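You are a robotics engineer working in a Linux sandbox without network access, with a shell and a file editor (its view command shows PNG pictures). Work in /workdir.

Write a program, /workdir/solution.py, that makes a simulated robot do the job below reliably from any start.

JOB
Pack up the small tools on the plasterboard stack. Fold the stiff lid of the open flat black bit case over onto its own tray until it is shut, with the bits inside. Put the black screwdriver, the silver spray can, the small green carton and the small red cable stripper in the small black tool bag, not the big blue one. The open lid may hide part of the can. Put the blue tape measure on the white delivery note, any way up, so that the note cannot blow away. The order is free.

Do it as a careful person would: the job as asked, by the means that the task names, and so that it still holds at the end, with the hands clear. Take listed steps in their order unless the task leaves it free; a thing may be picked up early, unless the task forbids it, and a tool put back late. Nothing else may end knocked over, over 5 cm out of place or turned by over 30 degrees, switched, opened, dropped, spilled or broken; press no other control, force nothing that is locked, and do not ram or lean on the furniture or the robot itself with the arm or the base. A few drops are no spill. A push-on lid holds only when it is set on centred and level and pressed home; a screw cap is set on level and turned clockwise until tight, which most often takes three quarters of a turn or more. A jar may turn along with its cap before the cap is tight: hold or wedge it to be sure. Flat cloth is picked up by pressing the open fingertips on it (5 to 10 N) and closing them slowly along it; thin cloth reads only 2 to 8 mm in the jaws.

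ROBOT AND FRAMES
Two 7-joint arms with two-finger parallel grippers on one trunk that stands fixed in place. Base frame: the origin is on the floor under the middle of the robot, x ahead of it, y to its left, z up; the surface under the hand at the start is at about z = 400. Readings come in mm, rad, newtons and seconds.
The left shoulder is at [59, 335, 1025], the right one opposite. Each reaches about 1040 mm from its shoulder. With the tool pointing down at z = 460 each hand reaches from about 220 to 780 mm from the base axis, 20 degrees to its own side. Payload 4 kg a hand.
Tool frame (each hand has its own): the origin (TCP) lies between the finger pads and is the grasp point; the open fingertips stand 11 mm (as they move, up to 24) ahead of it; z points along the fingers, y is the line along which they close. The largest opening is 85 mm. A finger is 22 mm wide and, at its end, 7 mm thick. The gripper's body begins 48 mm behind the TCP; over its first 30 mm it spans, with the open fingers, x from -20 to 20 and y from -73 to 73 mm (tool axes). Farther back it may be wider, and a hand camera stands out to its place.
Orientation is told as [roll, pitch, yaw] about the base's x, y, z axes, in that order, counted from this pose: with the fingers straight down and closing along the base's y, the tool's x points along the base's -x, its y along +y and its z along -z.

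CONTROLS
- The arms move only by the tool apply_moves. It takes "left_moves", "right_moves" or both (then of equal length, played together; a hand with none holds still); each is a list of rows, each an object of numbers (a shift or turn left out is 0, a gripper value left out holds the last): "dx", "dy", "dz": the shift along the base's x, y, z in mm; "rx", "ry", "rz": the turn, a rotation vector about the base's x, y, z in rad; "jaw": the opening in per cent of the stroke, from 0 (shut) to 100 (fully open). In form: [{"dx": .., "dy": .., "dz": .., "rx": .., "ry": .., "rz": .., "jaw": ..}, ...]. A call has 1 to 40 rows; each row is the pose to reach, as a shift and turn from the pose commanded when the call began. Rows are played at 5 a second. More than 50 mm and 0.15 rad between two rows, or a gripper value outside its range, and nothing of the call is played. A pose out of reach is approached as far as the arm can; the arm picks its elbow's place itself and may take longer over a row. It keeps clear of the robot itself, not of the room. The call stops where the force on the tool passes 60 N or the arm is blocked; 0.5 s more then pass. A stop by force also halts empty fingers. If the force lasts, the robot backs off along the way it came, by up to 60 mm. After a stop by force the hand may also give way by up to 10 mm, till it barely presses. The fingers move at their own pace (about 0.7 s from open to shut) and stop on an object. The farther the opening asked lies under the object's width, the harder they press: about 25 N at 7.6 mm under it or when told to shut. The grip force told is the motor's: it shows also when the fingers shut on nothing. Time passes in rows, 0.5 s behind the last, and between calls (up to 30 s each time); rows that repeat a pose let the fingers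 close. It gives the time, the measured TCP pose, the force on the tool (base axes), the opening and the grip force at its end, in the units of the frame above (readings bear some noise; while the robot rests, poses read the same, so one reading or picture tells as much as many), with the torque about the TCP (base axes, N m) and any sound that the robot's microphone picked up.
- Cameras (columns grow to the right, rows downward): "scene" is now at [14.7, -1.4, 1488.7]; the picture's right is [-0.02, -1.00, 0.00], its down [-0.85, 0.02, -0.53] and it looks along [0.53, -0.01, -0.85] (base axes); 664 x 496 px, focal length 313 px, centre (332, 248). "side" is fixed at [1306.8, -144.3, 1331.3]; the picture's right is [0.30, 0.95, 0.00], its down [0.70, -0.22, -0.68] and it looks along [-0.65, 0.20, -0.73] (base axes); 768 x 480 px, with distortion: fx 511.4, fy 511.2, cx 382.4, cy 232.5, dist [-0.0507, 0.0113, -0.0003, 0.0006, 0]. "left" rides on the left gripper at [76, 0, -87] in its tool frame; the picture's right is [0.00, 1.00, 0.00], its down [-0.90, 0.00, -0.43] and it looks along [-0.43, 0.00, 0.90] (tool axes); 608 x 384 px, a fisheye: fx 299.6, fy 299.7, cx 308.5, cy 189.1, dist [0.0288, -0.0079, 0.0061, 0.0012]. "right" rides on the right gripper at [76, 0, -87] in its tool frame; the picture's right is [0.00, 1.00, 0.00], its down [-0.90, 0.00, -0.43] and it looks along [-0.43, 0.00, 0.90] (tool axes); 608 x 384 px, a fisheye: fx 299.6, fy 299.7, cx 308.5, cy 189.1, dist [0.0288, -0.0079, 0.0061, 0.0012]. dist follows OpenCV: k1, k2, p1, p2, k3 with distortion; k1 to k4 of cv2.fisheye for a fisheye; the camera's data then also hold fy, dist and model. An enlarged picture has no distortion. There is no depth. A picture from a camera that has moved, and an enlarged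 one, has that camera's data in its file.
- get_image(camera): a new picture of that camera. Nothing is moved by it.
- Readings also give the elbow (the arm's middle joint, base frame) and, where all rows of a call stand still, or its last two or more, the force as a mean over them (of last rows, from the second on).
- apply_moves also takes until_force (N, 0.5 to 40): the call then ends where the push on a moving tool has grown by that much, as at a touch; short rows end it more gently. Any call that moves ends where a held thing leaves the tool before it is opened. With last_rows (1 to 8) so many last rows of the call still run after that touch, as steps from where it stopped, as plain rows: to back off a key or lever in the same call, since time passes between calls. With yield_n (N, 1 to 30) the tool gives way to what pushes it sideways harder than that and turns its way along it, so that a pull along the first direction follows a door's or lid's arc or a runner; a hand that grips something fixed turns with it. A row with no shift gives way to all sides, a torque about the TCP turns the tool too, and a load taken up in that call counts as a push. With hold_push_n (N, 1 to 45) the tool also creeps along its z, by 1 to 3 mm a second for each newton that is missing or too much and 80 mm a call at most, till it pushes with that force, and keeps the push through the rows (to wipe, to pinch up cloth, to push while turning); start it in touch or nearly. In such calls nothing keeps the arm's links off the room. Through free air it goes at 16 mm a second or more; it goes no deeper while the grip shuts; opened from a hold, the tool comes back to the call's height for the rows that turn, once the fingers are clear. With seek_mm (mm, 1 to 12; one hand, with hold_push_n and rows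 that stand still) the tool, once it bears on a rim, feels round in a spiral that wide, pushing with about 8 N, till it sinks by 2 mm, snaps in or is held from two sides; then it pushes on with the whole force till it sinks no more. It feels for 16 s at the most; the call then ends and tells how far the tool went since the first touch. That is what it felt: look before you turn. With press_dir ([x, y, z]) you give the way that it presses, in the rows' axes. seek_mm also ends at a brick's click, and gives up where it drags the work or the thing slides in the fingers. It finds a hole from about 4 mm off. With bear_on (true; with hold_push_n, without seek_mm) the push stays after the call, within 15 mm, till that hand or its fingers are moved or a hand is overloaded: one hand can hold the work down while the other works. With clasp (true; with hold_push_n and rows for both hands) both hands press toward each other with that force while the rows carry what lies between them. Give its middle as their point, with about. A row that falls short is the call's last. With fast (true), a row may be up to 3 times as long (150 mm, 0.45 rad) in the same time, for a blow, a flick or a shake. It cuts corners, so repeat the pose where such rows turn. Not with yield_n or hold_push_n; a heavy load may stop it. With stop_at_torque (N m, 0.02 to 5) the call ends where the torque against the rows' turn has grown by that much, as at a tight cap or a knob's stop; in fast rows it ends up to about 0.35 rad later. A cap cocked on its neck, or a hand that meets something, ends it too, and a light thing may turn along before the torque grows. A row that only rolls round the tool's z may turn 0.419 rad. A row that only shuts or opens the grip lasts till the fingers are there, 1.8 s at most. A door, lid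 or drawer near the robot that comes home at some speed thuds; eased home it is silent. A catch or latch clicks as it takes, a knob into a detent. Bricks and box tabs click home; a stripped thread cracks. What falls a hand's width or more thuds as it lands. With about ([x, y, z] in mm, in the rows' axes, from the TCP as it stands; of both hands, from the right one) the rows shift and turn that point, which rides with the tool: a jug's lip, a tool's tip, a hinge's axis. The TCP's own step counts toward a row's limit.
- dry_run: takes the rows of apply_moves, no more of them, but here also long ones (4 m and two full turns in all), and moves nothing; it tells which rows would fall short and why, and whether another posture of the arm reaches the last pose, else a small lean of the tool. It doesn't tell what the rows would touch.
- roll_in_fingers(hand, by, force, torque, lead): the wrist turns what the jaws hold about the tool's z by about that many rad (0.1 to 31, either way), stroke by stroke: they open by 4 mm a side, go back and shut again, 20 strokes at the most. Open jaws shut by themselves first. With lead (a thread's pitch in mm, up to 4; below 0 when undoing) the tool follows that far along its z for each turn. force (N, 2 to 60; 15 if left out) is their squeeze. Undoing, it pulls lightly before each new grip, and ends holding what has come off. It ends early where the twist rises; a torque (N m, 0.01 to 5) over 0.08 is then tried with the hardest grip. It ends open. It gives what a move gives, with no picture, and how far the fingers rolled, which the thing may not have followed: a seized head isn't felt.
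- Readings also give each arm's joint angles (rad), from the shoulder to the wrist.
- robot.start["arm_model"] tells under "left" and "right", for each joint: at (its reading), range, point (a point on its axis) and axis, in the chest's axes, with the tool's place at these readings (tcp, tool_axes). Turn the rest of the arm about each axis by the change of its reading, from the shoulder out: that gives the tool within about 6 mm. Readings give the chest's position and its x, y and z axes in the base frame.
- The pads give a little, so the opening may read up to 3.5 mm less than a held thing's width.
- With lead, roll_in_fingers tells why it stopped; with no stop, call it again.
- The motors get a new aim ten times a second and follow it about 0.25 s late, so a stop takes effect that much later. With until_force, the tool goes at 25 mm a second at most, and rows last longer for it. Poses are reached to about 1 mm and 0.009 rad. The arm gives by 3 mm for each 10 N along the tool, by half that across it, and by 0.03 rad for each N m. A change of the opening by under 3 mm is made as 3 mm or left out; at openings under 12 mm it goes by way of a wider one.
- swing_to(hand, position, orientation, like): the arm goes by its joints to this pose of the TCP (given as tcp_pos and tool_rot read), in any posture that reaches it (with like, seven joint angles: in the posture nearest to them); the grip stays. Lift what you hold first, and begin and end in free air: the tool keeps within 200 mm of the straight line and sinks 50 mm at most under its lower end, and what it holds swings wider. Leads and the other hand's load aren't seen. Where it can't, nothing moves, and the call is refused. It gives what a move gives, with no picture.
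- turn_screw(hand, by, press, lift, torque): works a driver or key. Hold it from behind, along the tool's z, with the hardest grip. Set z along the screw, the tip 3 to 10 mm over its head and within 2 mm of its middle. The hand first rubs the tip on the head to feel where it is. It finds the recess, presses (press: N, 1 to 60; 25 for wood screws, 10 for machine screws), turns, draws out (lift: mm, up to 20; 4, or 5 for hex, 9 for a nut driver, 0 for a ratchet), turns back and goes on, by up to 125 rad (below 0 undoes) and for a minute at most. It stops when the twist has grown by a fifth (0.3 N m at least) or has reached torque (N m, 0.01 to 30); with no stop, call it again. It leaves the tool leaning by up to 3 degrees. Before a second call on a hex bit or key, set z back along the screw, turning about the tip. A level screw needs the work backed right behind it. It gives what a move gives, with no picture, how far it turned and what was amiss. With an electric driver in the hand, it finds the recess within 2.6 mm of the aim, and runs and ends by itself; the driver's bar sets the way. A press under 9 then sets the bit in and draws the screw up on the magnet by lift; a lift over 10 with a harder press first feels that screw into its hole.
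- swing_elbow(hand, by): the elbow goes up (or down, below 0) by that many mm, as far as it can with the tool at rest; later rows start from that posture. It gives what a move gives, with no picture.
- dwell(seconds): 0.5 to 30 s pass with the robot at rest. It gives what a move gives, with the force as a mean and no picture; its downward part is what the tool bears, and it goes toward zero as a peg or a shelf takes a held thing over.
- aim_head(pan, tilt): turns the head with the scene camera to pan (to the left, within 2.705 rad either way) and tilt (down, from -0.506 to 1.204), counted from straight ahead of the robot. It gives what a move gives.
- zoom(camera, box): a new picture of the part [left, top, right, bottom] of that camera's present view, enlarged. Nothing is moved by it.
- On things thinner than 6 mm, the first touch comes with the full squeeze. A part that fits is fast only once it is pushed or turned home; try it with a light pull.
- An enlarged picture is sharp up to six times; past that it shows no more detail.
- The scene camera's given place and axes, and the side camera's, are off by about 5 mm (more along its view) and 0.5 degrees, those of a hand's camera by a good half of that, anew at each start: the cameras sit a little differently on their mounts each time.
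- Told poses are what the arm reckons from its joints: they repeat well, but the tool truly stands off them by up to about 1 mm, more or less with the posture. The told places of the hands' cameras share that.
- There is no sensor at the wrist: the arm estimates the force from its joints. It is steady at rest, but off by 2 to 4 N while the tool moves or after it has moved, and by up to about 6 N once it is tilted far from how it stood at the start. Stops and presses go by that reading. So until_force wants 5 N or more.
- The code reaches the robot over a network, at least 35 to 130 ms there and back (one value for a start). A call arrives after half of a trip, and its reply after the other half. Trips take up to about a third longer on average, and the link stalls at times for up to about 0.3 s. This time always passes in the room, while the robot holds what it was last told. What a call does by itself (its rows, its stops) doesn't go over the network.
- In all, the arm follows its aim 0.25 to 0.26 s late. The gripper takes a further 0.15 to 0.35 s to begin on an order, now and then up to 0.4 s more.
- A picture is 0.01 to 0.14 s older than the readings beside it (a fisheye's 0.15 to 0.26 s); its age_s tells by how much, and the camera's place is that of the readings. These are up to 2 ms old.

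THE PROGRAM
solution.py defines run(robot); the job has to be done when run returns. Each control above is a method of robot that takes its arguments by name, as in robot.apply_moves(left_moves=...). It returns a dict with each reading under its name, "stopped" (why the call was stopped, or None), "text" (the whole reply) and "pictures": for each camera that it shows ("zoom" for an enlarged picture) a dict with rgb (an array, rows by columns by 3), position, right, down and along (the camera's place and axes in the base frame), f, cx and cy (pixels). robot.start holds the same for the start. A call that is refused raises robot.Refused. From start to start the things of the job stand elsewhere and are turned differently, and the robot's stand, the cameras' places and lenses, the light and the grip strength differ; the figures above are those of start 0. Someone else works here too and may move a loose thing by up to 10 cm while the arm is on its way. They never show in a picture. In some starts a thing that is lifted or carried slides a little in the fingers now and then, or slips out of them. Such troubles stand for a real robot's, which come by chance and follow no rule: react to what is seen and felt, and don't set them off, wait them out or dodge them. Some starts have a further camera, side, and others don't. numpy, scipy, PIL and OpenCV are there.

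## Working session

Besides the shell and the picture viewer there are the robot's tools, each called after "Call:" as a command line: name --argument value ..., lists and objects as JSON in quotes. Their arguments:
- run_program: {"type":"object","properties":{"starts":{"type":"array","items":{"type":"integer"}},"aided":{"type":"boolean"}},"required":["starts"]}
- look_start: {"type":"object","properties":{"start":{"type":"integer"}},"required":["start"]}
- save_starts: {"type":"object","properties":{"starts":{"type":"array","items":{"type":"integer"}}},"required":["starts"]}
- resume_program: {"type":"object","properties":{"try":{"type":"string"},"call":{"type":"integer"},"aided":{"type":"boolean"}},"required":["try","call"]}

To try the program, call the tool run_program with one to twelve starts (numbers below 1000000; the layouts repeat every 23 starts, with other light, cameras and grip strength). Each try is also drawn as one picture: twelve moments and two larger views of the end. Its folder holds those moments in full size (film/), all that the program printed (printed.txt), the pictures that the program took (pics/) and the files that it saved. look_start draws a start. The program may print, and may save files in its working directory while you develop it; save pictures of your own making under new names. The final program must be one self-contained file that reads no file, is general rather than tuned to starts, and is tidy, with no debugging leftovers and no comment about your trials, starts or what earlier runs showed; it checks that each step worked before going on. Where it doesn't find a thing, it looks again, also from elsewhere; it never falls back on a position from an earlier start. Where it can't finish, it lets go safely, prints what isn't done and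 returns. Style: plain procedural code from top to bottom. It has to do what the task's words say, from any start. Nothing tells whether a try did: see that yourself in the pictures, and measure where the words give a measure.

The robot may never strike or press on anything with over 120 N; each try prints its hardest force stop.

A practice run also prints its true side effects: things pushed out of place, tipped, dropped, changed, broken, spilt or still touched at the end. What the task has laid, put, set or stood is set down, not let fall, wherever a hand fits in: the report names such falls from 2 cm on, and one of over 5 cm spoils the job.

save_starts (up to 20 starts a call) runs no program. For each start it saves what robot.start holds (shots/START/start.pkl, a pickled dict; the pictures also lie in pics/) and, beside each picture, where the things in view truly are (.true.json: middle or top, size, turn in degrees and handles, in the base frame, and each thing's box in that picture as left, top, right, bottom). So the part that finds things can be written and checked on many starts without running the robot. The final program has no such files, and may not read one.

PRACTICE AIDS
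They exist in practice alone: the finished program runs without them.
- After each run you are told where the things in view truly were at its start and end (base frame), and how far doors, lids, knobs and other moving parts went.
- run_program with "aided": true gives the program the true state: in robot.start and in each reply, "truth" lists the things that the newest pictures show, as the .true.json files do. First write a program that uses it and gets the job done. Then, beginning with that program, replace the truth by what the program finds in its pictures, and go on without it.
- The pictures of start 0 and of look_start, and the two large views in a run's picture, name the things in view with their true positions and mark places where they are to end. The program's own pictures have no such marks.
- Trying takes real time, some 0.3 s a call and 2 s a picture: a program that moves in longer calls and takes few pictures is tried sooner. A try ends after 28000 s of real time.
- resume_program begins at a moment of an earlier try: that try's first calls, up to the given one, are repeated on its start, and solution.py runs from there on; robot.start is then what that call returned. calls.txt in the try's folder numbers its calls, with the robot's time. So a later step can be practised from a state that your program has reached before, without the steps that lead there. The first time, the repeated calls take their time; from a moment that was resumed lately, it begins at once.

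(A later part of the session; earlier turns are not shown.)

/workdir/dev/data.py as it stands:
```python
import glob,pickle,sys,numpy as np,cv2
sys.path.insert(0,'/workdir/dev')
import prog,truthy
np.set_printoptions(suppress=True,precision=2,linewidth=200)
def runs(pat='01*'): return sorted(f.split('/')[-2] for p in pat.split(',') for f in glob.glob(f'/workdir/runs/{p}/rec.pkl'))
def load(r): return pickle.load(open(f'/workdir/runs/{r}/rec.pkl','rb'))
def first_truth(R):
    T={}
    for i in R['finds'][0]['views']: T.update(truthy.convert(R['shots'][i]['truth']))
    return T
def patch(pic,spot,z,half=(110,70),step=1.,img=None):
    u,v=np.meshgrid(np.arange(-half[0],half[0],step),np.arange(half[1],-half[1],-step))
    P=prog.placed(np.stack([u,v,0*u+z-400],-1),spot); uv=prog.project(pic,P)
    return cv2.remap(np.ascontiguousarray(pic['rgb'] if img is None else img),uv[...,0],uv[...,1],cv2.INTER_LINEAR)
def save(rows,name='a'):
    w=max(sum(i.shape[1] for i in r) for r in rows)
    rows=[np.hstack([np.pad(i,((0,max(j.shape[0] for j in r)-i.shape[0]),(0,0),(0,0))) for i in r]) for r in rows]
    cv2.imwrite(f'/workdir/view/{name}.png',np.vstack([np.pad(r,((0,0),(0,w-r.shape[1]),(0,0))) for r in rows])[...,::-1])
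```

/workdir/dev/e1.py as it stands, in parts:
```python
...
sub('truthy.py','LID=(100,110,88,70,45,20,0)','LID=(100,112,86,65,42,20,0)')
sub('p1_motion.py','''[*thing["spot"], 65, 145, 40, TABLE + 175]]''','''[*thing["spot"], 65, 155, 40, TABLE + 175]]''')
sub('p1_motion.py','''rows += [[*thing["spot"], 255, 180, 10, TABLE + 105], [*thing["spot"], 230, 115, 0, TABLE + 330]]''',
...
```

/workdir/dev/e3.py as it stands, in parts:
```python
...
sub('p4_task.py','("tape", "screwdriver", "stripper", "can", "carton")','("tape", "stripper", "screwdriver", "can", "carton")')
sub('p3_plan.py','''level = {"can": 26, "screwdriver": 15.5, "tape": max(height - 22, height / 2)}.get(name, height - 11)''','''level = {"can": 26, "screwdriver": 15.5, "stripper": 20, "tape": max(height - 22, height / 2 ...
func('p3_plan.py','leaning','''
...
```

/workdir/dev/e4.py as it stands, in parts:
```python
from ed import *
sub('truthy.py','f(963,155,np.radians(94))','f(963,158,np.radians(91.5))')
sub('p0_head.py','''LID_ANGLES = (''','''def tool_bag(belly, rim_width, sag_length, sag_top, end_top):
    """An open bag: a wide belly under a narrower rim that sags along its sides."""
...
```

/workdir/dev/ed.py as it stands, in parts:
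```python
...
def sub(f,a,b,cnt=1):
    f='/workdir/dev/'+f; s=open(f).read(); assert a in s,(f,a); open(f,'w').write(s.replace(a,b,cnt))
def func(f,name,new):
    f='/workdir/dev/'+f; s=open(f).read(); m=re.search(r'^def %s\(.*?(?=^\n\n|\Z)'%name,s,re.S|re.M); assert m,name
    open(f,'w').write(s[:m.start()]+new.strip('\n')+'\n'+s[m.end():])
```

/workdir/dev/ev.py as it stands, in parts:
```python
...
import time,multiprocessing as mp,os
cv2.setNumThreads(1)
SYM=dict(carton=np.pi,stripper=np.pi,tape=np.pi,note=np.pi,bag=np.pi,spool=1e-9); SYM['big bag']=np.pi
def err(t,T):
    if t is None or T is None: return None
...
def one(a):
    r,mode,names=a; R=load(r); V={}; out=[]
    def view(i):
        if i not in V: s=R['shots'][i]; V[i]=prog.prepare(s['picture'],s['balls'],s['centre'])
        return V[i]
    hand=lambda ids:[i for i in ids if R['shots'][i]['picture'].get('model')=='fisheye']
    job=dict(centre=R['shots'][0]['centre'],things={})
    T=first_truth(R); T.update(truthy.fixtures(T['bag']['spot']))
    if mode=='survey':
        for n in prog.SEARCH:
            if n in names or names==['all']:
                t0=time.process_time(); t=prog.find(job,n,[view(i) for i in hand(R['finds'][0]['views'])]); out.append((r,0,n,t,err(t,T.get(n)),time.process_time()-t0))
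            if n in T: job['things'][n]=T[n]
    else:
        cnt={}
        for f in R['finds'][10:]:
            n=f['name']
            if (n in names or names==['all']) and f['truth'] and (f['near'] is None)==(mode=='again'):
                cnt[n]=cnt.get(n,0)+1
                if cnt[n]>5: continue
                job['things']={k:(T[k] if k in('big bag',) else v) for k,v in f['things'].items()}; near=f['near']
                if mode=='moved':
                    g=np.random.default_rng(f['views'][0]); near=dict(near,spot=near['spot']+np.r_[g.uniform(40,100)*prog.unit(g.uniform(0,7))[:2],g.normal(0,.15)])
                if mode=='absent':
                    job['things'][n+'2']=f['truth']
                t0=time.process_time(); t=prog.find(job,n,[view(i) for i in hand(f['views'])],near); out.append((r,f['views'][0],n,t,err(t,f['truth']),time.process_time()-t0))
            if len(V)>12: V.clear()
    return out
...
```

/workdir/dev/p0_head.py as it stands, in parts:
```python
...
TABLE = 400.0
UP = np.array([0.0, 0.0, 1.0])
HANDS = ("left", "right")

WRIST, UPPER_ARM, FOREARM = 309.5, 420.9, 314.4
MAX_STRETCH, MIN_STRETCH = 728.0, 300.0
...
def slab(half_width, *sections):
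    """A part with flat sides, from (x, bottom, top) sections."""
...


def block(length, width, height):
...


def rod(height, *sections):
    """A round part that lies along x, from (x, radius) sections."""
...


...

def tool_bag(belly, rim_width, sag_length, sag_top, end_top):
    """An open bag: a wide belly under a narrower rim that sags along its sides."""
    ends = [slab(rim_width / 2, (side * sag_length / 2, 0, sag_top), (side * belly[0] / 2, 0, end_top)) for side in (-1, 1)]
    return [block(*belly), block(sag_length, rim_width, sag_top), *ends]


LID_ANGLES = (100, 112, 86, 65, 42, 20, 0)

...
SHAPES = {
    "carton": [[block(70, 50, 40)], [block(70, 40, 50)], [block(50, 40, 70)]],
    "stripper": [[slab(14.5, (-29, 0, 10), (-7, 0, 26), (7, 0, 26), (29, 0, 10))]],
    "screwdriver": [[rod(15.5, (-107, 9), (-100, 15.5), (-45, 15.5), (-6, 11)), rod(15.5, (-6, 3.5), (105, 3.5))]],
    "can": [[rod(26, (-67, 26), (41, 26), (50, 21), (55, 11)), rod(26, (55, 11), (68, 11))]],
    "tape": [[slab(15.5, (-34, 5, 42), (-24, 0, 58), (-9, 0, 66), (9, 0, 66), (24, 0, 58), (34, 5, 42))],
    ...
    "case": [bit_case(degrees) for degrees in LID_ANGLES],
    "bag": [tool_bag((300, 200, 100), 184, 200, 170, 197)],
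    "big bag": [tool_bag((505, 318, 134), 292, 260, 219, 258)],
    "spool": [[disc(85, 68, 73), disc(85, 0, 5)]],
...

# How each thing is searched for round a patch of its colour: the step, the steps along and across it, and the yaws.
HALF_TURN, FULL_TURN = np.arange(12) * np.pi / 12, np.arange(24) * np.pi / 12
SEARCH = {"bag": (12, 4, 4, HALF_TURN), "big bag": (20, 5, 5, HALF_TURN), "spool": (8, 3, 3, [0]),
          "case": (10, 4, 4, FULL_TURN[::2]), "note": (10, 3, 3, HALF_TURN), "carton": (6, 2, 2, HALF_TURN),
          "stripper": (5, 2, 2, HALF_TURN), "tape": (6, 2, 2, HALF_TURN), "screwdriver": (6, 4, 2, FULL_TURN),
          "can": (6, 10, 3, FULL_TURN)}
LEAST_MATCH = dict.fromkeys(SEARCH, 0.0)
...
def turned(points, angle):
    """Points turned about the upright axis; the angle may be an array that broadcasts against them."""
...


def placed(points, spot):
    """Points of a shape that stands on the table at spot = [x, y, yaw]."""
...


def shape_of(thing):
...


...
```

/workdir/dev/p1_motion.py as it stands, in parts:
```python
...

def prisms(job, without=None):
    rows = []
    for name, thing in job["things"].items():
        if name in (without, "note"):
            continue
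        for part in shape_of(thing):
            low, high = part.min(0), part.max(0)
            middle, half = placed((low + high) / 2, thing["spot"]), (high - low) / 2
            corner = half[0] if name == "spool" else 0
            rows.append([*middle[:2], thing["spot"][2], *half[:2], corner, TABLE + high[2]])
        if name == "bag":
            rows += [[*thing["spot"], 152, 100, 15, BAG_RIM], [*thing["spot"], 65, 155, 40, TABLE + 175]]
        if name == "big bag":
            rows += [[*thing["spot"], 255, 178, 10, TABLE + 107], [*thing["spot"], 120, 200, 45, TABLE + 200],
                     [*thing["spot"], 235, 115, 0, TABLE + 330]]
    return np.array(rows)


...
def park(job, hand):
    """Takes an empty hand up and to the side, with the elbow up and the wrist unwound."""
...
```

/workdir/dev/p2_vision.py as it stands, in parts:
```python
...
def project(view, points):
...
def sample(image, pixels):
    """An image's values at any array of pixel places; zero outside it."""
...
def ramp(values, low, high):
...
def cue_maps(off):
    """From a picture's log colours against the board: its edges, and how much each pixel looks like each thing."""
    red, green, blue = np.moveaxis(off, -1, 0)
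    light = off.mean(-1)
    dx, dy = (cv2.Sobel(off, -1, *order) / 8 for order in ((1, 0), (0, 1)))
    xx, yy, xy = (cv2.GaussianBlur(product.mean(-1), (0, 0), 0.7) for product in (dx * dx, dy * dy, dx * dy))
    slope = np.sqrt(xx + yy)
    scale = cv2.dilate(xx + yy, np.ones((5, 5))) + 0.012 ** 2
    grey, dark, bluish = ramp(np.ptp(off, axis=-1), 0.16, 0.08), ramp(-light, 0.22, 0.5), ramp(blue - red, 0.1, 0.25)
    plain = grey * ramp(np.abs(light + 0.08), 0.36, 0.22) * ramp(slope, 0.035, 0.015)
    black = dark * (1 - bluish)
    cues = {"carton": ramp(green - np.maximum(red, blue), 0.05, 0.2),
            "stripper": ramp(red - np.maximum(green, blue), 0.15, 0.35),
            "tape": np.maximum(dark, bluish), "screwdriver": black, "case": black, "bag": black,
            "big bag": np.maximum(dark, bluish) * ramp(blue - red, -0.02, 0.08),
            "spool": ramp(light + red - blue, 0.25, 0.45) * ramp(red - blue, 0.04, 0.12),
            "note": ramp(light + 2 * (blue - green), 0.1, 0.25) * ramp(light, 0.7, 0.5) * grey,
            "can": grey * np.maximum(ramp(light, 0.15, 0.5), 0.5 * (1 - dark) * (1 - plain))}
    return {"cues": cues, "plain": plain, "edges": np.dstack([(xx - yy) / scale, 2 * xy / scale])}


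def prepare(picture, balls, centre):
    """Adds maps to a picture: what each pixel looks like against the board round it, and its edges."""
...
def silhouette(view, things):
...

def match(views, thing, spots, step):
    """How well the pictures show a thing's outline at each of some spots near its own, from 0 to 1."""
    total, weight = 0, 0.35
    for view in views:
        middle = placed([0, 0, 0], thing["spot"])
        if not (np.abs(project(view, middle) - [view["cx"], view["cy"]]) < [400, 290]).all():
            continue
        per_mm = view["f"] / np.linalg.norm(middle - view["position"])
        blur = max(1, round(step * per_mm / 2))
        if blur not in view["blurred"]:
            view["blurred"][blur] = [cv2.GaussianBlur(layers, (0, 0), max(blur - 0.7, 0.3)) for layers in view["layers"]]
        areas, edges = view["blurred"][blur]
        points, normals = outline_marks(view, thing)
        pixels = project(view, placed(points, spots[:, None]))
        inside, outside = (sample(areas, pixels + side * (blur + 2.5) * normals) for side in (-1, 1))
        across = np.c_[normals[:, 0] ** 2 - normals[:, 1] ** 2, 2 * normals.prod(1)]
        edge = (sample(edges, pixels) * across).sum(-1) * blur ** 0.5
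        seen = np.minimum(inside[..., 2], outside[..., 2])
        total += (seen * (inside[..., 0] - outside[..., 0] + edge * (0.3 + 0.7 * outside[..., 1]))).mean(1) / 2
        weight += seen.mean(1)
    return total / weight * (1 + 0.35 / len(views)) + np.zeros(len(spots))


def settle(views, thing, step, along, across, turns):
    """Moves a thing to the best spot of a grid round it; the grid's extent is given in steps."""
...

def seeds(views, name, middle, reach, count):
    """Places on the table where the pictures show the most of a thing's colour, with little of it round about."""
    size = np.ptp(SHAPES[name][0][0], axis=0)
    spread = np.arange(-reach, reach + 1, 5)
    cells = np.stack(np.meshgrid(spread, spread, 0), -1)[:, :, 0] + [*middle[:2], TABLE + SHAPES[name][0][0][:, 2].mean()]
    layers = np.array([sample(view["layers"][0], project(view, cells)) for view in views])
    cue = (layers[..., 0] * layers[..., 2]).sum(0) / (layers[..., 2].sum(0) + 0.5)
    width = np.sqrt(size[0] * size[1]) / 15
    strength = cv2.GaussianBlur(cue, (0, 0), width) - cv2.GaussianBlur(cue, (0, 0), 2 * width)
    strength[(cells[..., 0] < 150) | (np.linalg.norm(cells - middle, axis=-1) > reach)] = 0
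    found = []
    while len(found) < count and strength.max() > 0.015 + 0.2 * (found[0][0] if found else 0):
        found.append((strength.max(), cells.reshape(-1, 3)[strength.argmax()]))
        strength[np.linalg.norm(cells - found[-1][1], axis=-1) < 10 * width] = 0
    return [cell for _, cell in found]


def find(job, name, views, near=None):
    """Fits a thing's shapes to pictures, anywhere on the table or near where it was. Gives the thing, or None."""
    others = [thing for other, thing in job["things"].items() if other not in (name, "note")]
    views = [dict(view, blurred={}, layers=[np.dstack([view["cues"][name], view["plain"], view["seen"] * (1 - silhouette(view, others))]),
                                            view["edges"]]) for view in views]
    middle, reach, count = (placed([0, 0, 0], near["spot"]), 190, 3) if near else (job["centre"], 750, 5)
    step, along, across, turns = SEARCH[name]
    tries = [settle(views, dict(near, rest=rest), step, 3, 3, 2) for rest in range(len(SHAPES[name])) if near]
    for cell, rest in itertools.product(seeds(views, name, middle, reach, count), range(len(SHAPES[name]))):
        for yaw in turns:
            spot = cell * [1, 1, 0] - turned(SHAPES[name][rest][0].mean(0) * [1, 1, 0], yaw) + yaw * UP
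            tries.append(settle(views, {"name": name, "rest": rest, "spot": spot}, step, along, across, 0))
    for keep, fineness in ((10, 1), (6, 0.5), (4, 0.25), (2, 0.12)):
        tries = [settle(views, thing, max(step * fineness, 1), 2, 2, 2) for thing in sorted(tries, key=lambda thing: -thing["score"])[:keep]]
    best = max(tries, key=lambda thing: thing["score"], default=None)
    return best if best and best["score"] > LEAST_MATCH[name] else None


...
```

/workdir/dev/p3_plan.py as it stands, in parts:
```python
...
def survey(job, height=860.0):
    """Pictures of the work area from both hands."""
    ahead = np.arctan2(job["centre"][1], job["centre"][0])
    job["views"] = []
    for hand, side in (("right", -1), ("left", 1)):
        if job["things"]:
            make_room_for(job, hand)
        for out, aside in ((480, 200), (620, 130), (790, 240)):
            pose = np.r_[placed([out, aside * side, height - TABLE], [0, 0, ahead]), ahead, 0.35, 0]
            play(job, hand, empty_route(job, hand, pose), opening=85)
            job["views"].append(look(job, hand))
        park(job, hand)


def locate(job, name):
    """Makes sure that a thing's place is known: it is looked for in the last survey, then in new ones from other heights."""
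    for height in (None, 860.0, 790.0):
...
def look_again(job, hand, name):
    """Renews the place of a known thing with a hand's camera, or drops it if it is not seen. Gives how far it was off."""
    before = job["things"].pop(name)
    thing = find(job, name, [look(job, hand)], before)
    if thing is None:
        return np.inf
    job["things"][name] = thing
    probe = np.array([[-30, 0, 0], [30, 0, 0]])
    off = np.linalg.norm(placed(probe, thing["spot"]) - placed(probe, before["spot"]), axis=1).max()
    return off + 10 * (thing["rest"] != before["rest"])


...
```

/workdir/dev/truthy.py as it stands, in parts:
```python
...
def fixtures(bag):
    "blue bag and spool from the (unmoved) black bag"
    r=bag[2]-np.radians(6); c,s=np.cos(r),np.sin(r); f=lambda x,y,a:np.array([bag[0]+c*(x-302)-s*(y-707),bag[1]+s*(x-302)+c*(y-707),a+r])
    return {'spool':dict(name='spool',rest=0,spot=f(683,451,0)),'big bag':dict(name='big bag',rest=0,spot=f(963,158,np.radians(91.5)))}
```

```bash
cd /workdir/dev; cat > e5.py <<'E'
from ed import *
s=open('p0_head.py').read()
a=s.index('def tool_bag'); b=s.index('LID_ANGLES = (')
s=s[:a]+'''def mirrored(*corners):
    """A part from the corners of one of its four like quarters."""
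    return np.vstack([np.multiply(corners, [x, y, 1.0]) for x in (-1, 1) for y in (-1, 1)])


'''+s[b:]
open('p0_head.py','w').write(s)
sub('p0_head.py','[tool_bag((300, 200, 100), 184, 200, 170, 197)]','''[[block(300, 200, 100), block(200, 184, 170),
             slab(92, (100, 0, 170), (150, 0, 197)), slab(92, (-100, 0, 170), (-150, 0, 197))]]''')
sub('p0_head.py','[tool_bag((505, 318, 134), 292, 260, 219, 258)]','''[[mirrored((240, 165, 0), (278, 100, 0), (220, 186, 85), (277, 130, 128), (150, 150, 215), (250, 118, 255))]]''')
sub('p0_head.py','''# How each thing is searched''','''# The room that the bags take up, with handles, pockets and contents: (half length, half width, corner radius, height).
BULK = {"bag": [(154, 102, 15, 205), (65, 155, 40, 175)],
        "big bag": [(265, 155, 30, 250), (250, 178, 15, 107), (120, 200, 45, 200), (240, 115, 0, 330)]}

# How each thing is searched''')
sub('truthy.py','np.radians(91.5)','np.radians(93)')
func('p1_motion.py','prisms','''
def prisms(job, without=None):
    rows = []
    for name, thing in job["things"].items():
        if name in BULK:
            rows += [[*thing["spot"], *outline, TABLE + height] for *outline, height in BULK[name]]
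        elif name not in (without, "note"):
            for part in shape_of(thing):
                low, high = part.min(0), part.max(0)
                middle, half = placed((low + high) / 2, thing["spot"]), (high - low) / 2
                rows.append([*middle[:2], thing["spot"][2], *half[:2], half[0] * (name == "spool"), TABLE + high[2]])
    return np.array(rows)
''')
sub('p2_vision.py','''"can": grey * np.maximum(ramp(light, 0.15, 0.5), 0.5 * (1 - dark) * (1 - plain))}''','''"can": grey * ramp(light, 0.12, 0.55)}''')
sub('p2_vision.py','''def match(''','''def doubled(directions):
    """Directions as the edge map holds them: with their angle doubled, so that their sign is lost."""
    x, y = (directions / (np.linalg.norm(directions, axis=-1, keepdims=True) + 1e-6)).T
    return np.c_[x * x - y * y, 2 * x * y]


def sheen(view, thing, spots, areas, edges):
    """How much the can's back shows of the bright, lengthwise streaks of brushed metal."""
    back = rod(26, *((x, 26) for x in range(-50, 51, 10)))
    back = back[back[:, 2] > 30]
    along = np.subtract(*(project(view, placed(back + [x, 0, 0], thing["spot"])) for x in (-2, 2)))
    pixels = project(view, placed(back, spots[:, None]))
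    bright, _, seen = np.moveaxis(sample(areas, pixels), -1, 0)
    return (seen * (KB * bright - KS * (sample(edges, pixels) * doubled(along)).sum(-1))).mean(1)


KB, KS = 0.3, 0.3


def match(''')
sub('p2_vision.py','''        across = np.c_[normals[:, 0] ** 2 - normals[:, 1] ** 2, 2 * normals.prod(1)]
        edge = (sample(edges, pixels) * across).sum(-1) * blur ** 0.5
''','''        edge = (sample(edges, pixels) * doubled(normals)).sum(-1) * blur ** 0.5
''')
sub('p2_vision.py','''        weight += seen.mean(1)
''','''        total += sheen(view, thing, spots, areas, edges) if thing["name"] == "can" else 0
        weight += seen.mean(1)
''')
sub('p2_vision.py','def seeds(views, name, middle, reach, count):','def seeds(job, views, name, middle, reach, count):')
sub('p2_vision.py','''strength[(cells[..., 0] < 150) | (np.linalg.norm(cells - middle, axis=-1) > reach)] = 0''','''strength[(on_map(job["off board"], cells) > size[0] / 2) | (np.linalg.norm(cells - middle, axis=-1) > reach)] = 0''')
s=open('p2_vision.py').read()
a=s.index('def find(')
s=s[:a]+'''def layered(job, name, view):
    """A picture's maps for one thing, with the other known things blanked out."""
    others = [thing for other, thing in job["things"].items() if other not in (name, "note")]
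    cue = view["cues"][name]
    if name == "can" and "note" in job["things"]:
        cue = cue * (1 - cv2.dilate(silhouette(view, [job["things"]["note"]]), np.ones((9, 9))))
    areas = np.dstack([cue, view["plain"], view["seen"] * (1 - silhouette(view, others))])
    return dict(view, layers=[areas, view["edges"]], blurred={})


def apart(thing, other):
    """How far two fits of one thing differ."""
    probe = np.array([[-30, 0, 0], [30, 0, 0]])
    gaps = np.linalg.norm(placed(probe, thing["spot"]) - placed(probe, other["spot"]), axis=1)
    return gaps.max() + 10 * (thing["rest"] != other["rest"])


def find(job, name, views, near=None):
    """Fits a thing's shapes to pictures, anywhere on the table or near where it was. Gives the thing, or None."""
    views = [layered(job, name, view) for view in views]
    middle, reach, count = (placed([0, 0, 0], near["spot"]), 190, 3) if near else (job["centre"], 750, 5)
    step, along, across, turns = SEARCH[name]
    rests = range(len(SHAPES[name]))

    def merit(thing):
        return thing["score"] + (0.08 / (1 + (apart(thing, near) / 20) ** 2) if near else 0)

    tries = [settle(views, dict(near, rest=rest), step, 3, 3, 2) for rest in rests if near]
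    for cell, rest, yaw in itertools.product(seeds(job, views, name, middle, reach, count), rests, turns):
        spot = cell * [1, 1, 0] - turned(SHAPES[name][rest][0].mean(0) * [1, 1, 0], yaw) + yaw * UP
        tries.append(settle(views, {"name": name, "rest": rest, "spot": spot}, step, along, across, 0))
    for keep, fineness in ((12, 1), (8, 0.5), (4, 0.25), (2, 0.12)):
        tries = [settle(views, thing, max(step * fineness, 1), 2, 2, 2) for thing in sorted(tries, key=merit)[-keep:]]
    best = max(tries, key=merit, default=None)
    return best if best and best["score"] > LEAST_MATCH[name] else None


def on_map(layer, points):
    return sample(layer, np.float32((points[..., :2] - MAP_CELLS[0, 0, :2]) / 5))


def map_board(job):
    """From a survey: how far each place is from the nearest clutter or edge, and how far it lies off the board."""
    layers = np.array([sample(np.dstack([view["plain"] * view["seen"], view["seen"]]), project(view, MAP_CELLS))
                       for view in job["views"]]).sum(0)
    bare = np.uint8(layers[..., 0] > 0.7 * layers[..., 1] + 0.2)
    _, labels, stats, _ = cv2.connectedComponentsWithStats(cv2.erode(bare, np.ones((5, 5))))
    areas = np.r_[0, stats[1:, cv2.CC_STAT_AREA]]
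    board = np.zeros_like(bare)
    cv2.fillConvexPoly(board, cv2.convexHull(cv2.findNonZero(np.uint8(areas[labels] >= 0.1 * areas.max()))), 1)
    job["room"] = 5 * cv2.distanceTransform(bare * cv2.dilate(board, np.ones((5, 5))), cv2.DIST_L2, 5)
    job["off board"] = 5 * cv2.distanceTransform(1 - board, cv2.DIST_L2, 5)


'''
open('p2_vision.py','w').write(s)
sub('p0_head.py','''HANDS = ("left", "right")
''','''HANDS = ("left", "right")
MAP_CELLS = np.stack(np.meshgrid(np.arange(-200, 1500, 5), np.arange(-1300, 1300, 5), TABLE), -1)[:, :, 0]
''')
sub('p3_plan.py','''        park(job, hand)


def locate''','''        park(job, hand)
    map_board(job)


def locate''')
sub('p3_plan.py','''    probe = np.array([[-30, 0, 0], [30, 0, 0]])
    off = np.linalg.norm(placed(probe, thing["spot"]) - placed(probe, before["spot"]), axis=1).max()
    return off + 10 * (thing["rest"] != before["rest"])
''','''    return apart(thing, before)
''')
sub('ev.py',"    if mode=='survey':\n","    job['views']=[view(i) for i in hand(R['finds'][0]['views'])]; prog.map_board(job)\n    if mode=='survey':\n")
sub('ev.py',"V[i]=prog.prepare(s['picture'],s['balls'],s['centre'])","V[i]=prog.prepare(s['picture'],np.vstack([s['balls'],np.linspace([0, 0, 0, 170], [0, 0, 1000, 130], 10)]),s['centre'])")
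sub('ev.py',"cv2.setNumThreads(1)\n","cv2.setNumThreads(1)\nexec(os.environ.get('X',''),vars(prog))\n")
sub('ev.py',"(T[k] if k in('big bag',) else v)","(T[k] if k in('big bag',) else v)")
E
python3 e5.py; python3 build.py; cat > c4.py <<'E'
from data import *
rows=[]
for r in runs(sys.argv[1]):
    R=load(r); V=[prog.prepare(s['picture'],np.vstack([s['balls'],np.linspace([0, 0, 0, 170], [0, 0, 1000, 130], 10)]),s['centre']) for s in [R['shots'][i] for i in R['finds'][0]['views']] if s['picture'].get('model')=='fisheye']
    job=dict(views=V); prog.map_board(job)
    im=np.dstack([np.clip(job['room']*6,0,255),(job['room']>0)*160,(job['off board']==0)*200]).astype(np.uint8)
    rows.append(np.ascontiguousarray(im.transpose(1,0,2)[::-1,::-1][:,30:410]))
save([rows[i:i+4] for i in range(0,len(rows),4)])
E
python3 c4.py '01[23]*,011_start1[1268]'
```

```text
(no output)
```

View /workdir/view/a.png

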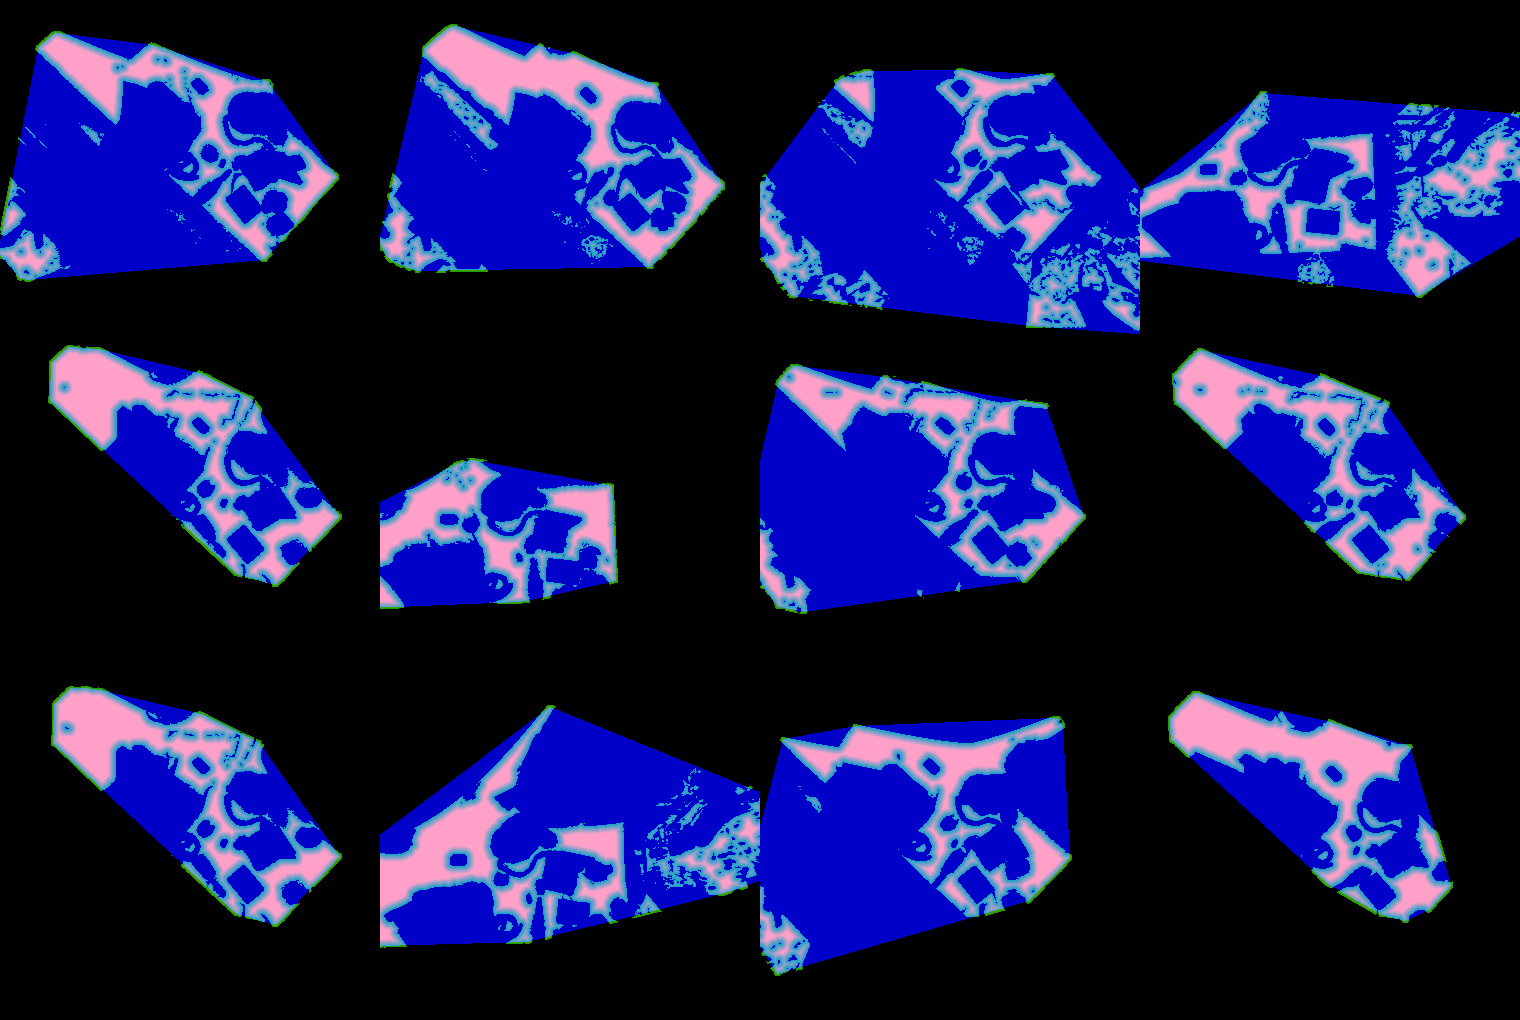

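```bash
cd /workdir; ls; ls dev runs | head -120; wc -l dev/p*.py
```

```text
dev
pics
runs
shots
solution.py
start0
view
dev:
__pycache__
base.py
build.py
c1.py
c2.py
c3.py
c4.py
c5.py
carve.py
data.py
e1.py
e2.py
e3.py
e4.py
e5.py
ed.py
ev.py
fit.py
fit2.py
motion.py
offplan.py
old
ov.py
p0_head.py
p1_motion.py
p2_vision.py
p3_plan.py
p4_task.py
prog.py
sheet.py
summ.sh
t1.py
truthy.py
v1.py
v2.py
v3.py
v4.py
v5.py
wrap.py

runs:
003_start0
004_start0
005_start0
006_start2
006_start3
006_start5
006_start6
007_start2
007_start5
007_start6
008_start2
009_start0
009_start1
009_start3
009_start4
009_start8
010_start10
010_start3
010_start5
010_start6
010_start7
010_start9
011_start11
011_start12
011_start13
011_start14
011_start15
011_start16
011_start17
011_start18
012_start13
012_start15
012_start19
012_start20
013_start13
013_start2
013_start21
013_start22
   131 dev/p0_head.py
   230 dev/p1_motion.py
   260 dev/p2_vision.py
   356 dev/p3_plan.py
   242 dev/p4_task.py
  1219 dev/prog.py
  2438 total
```

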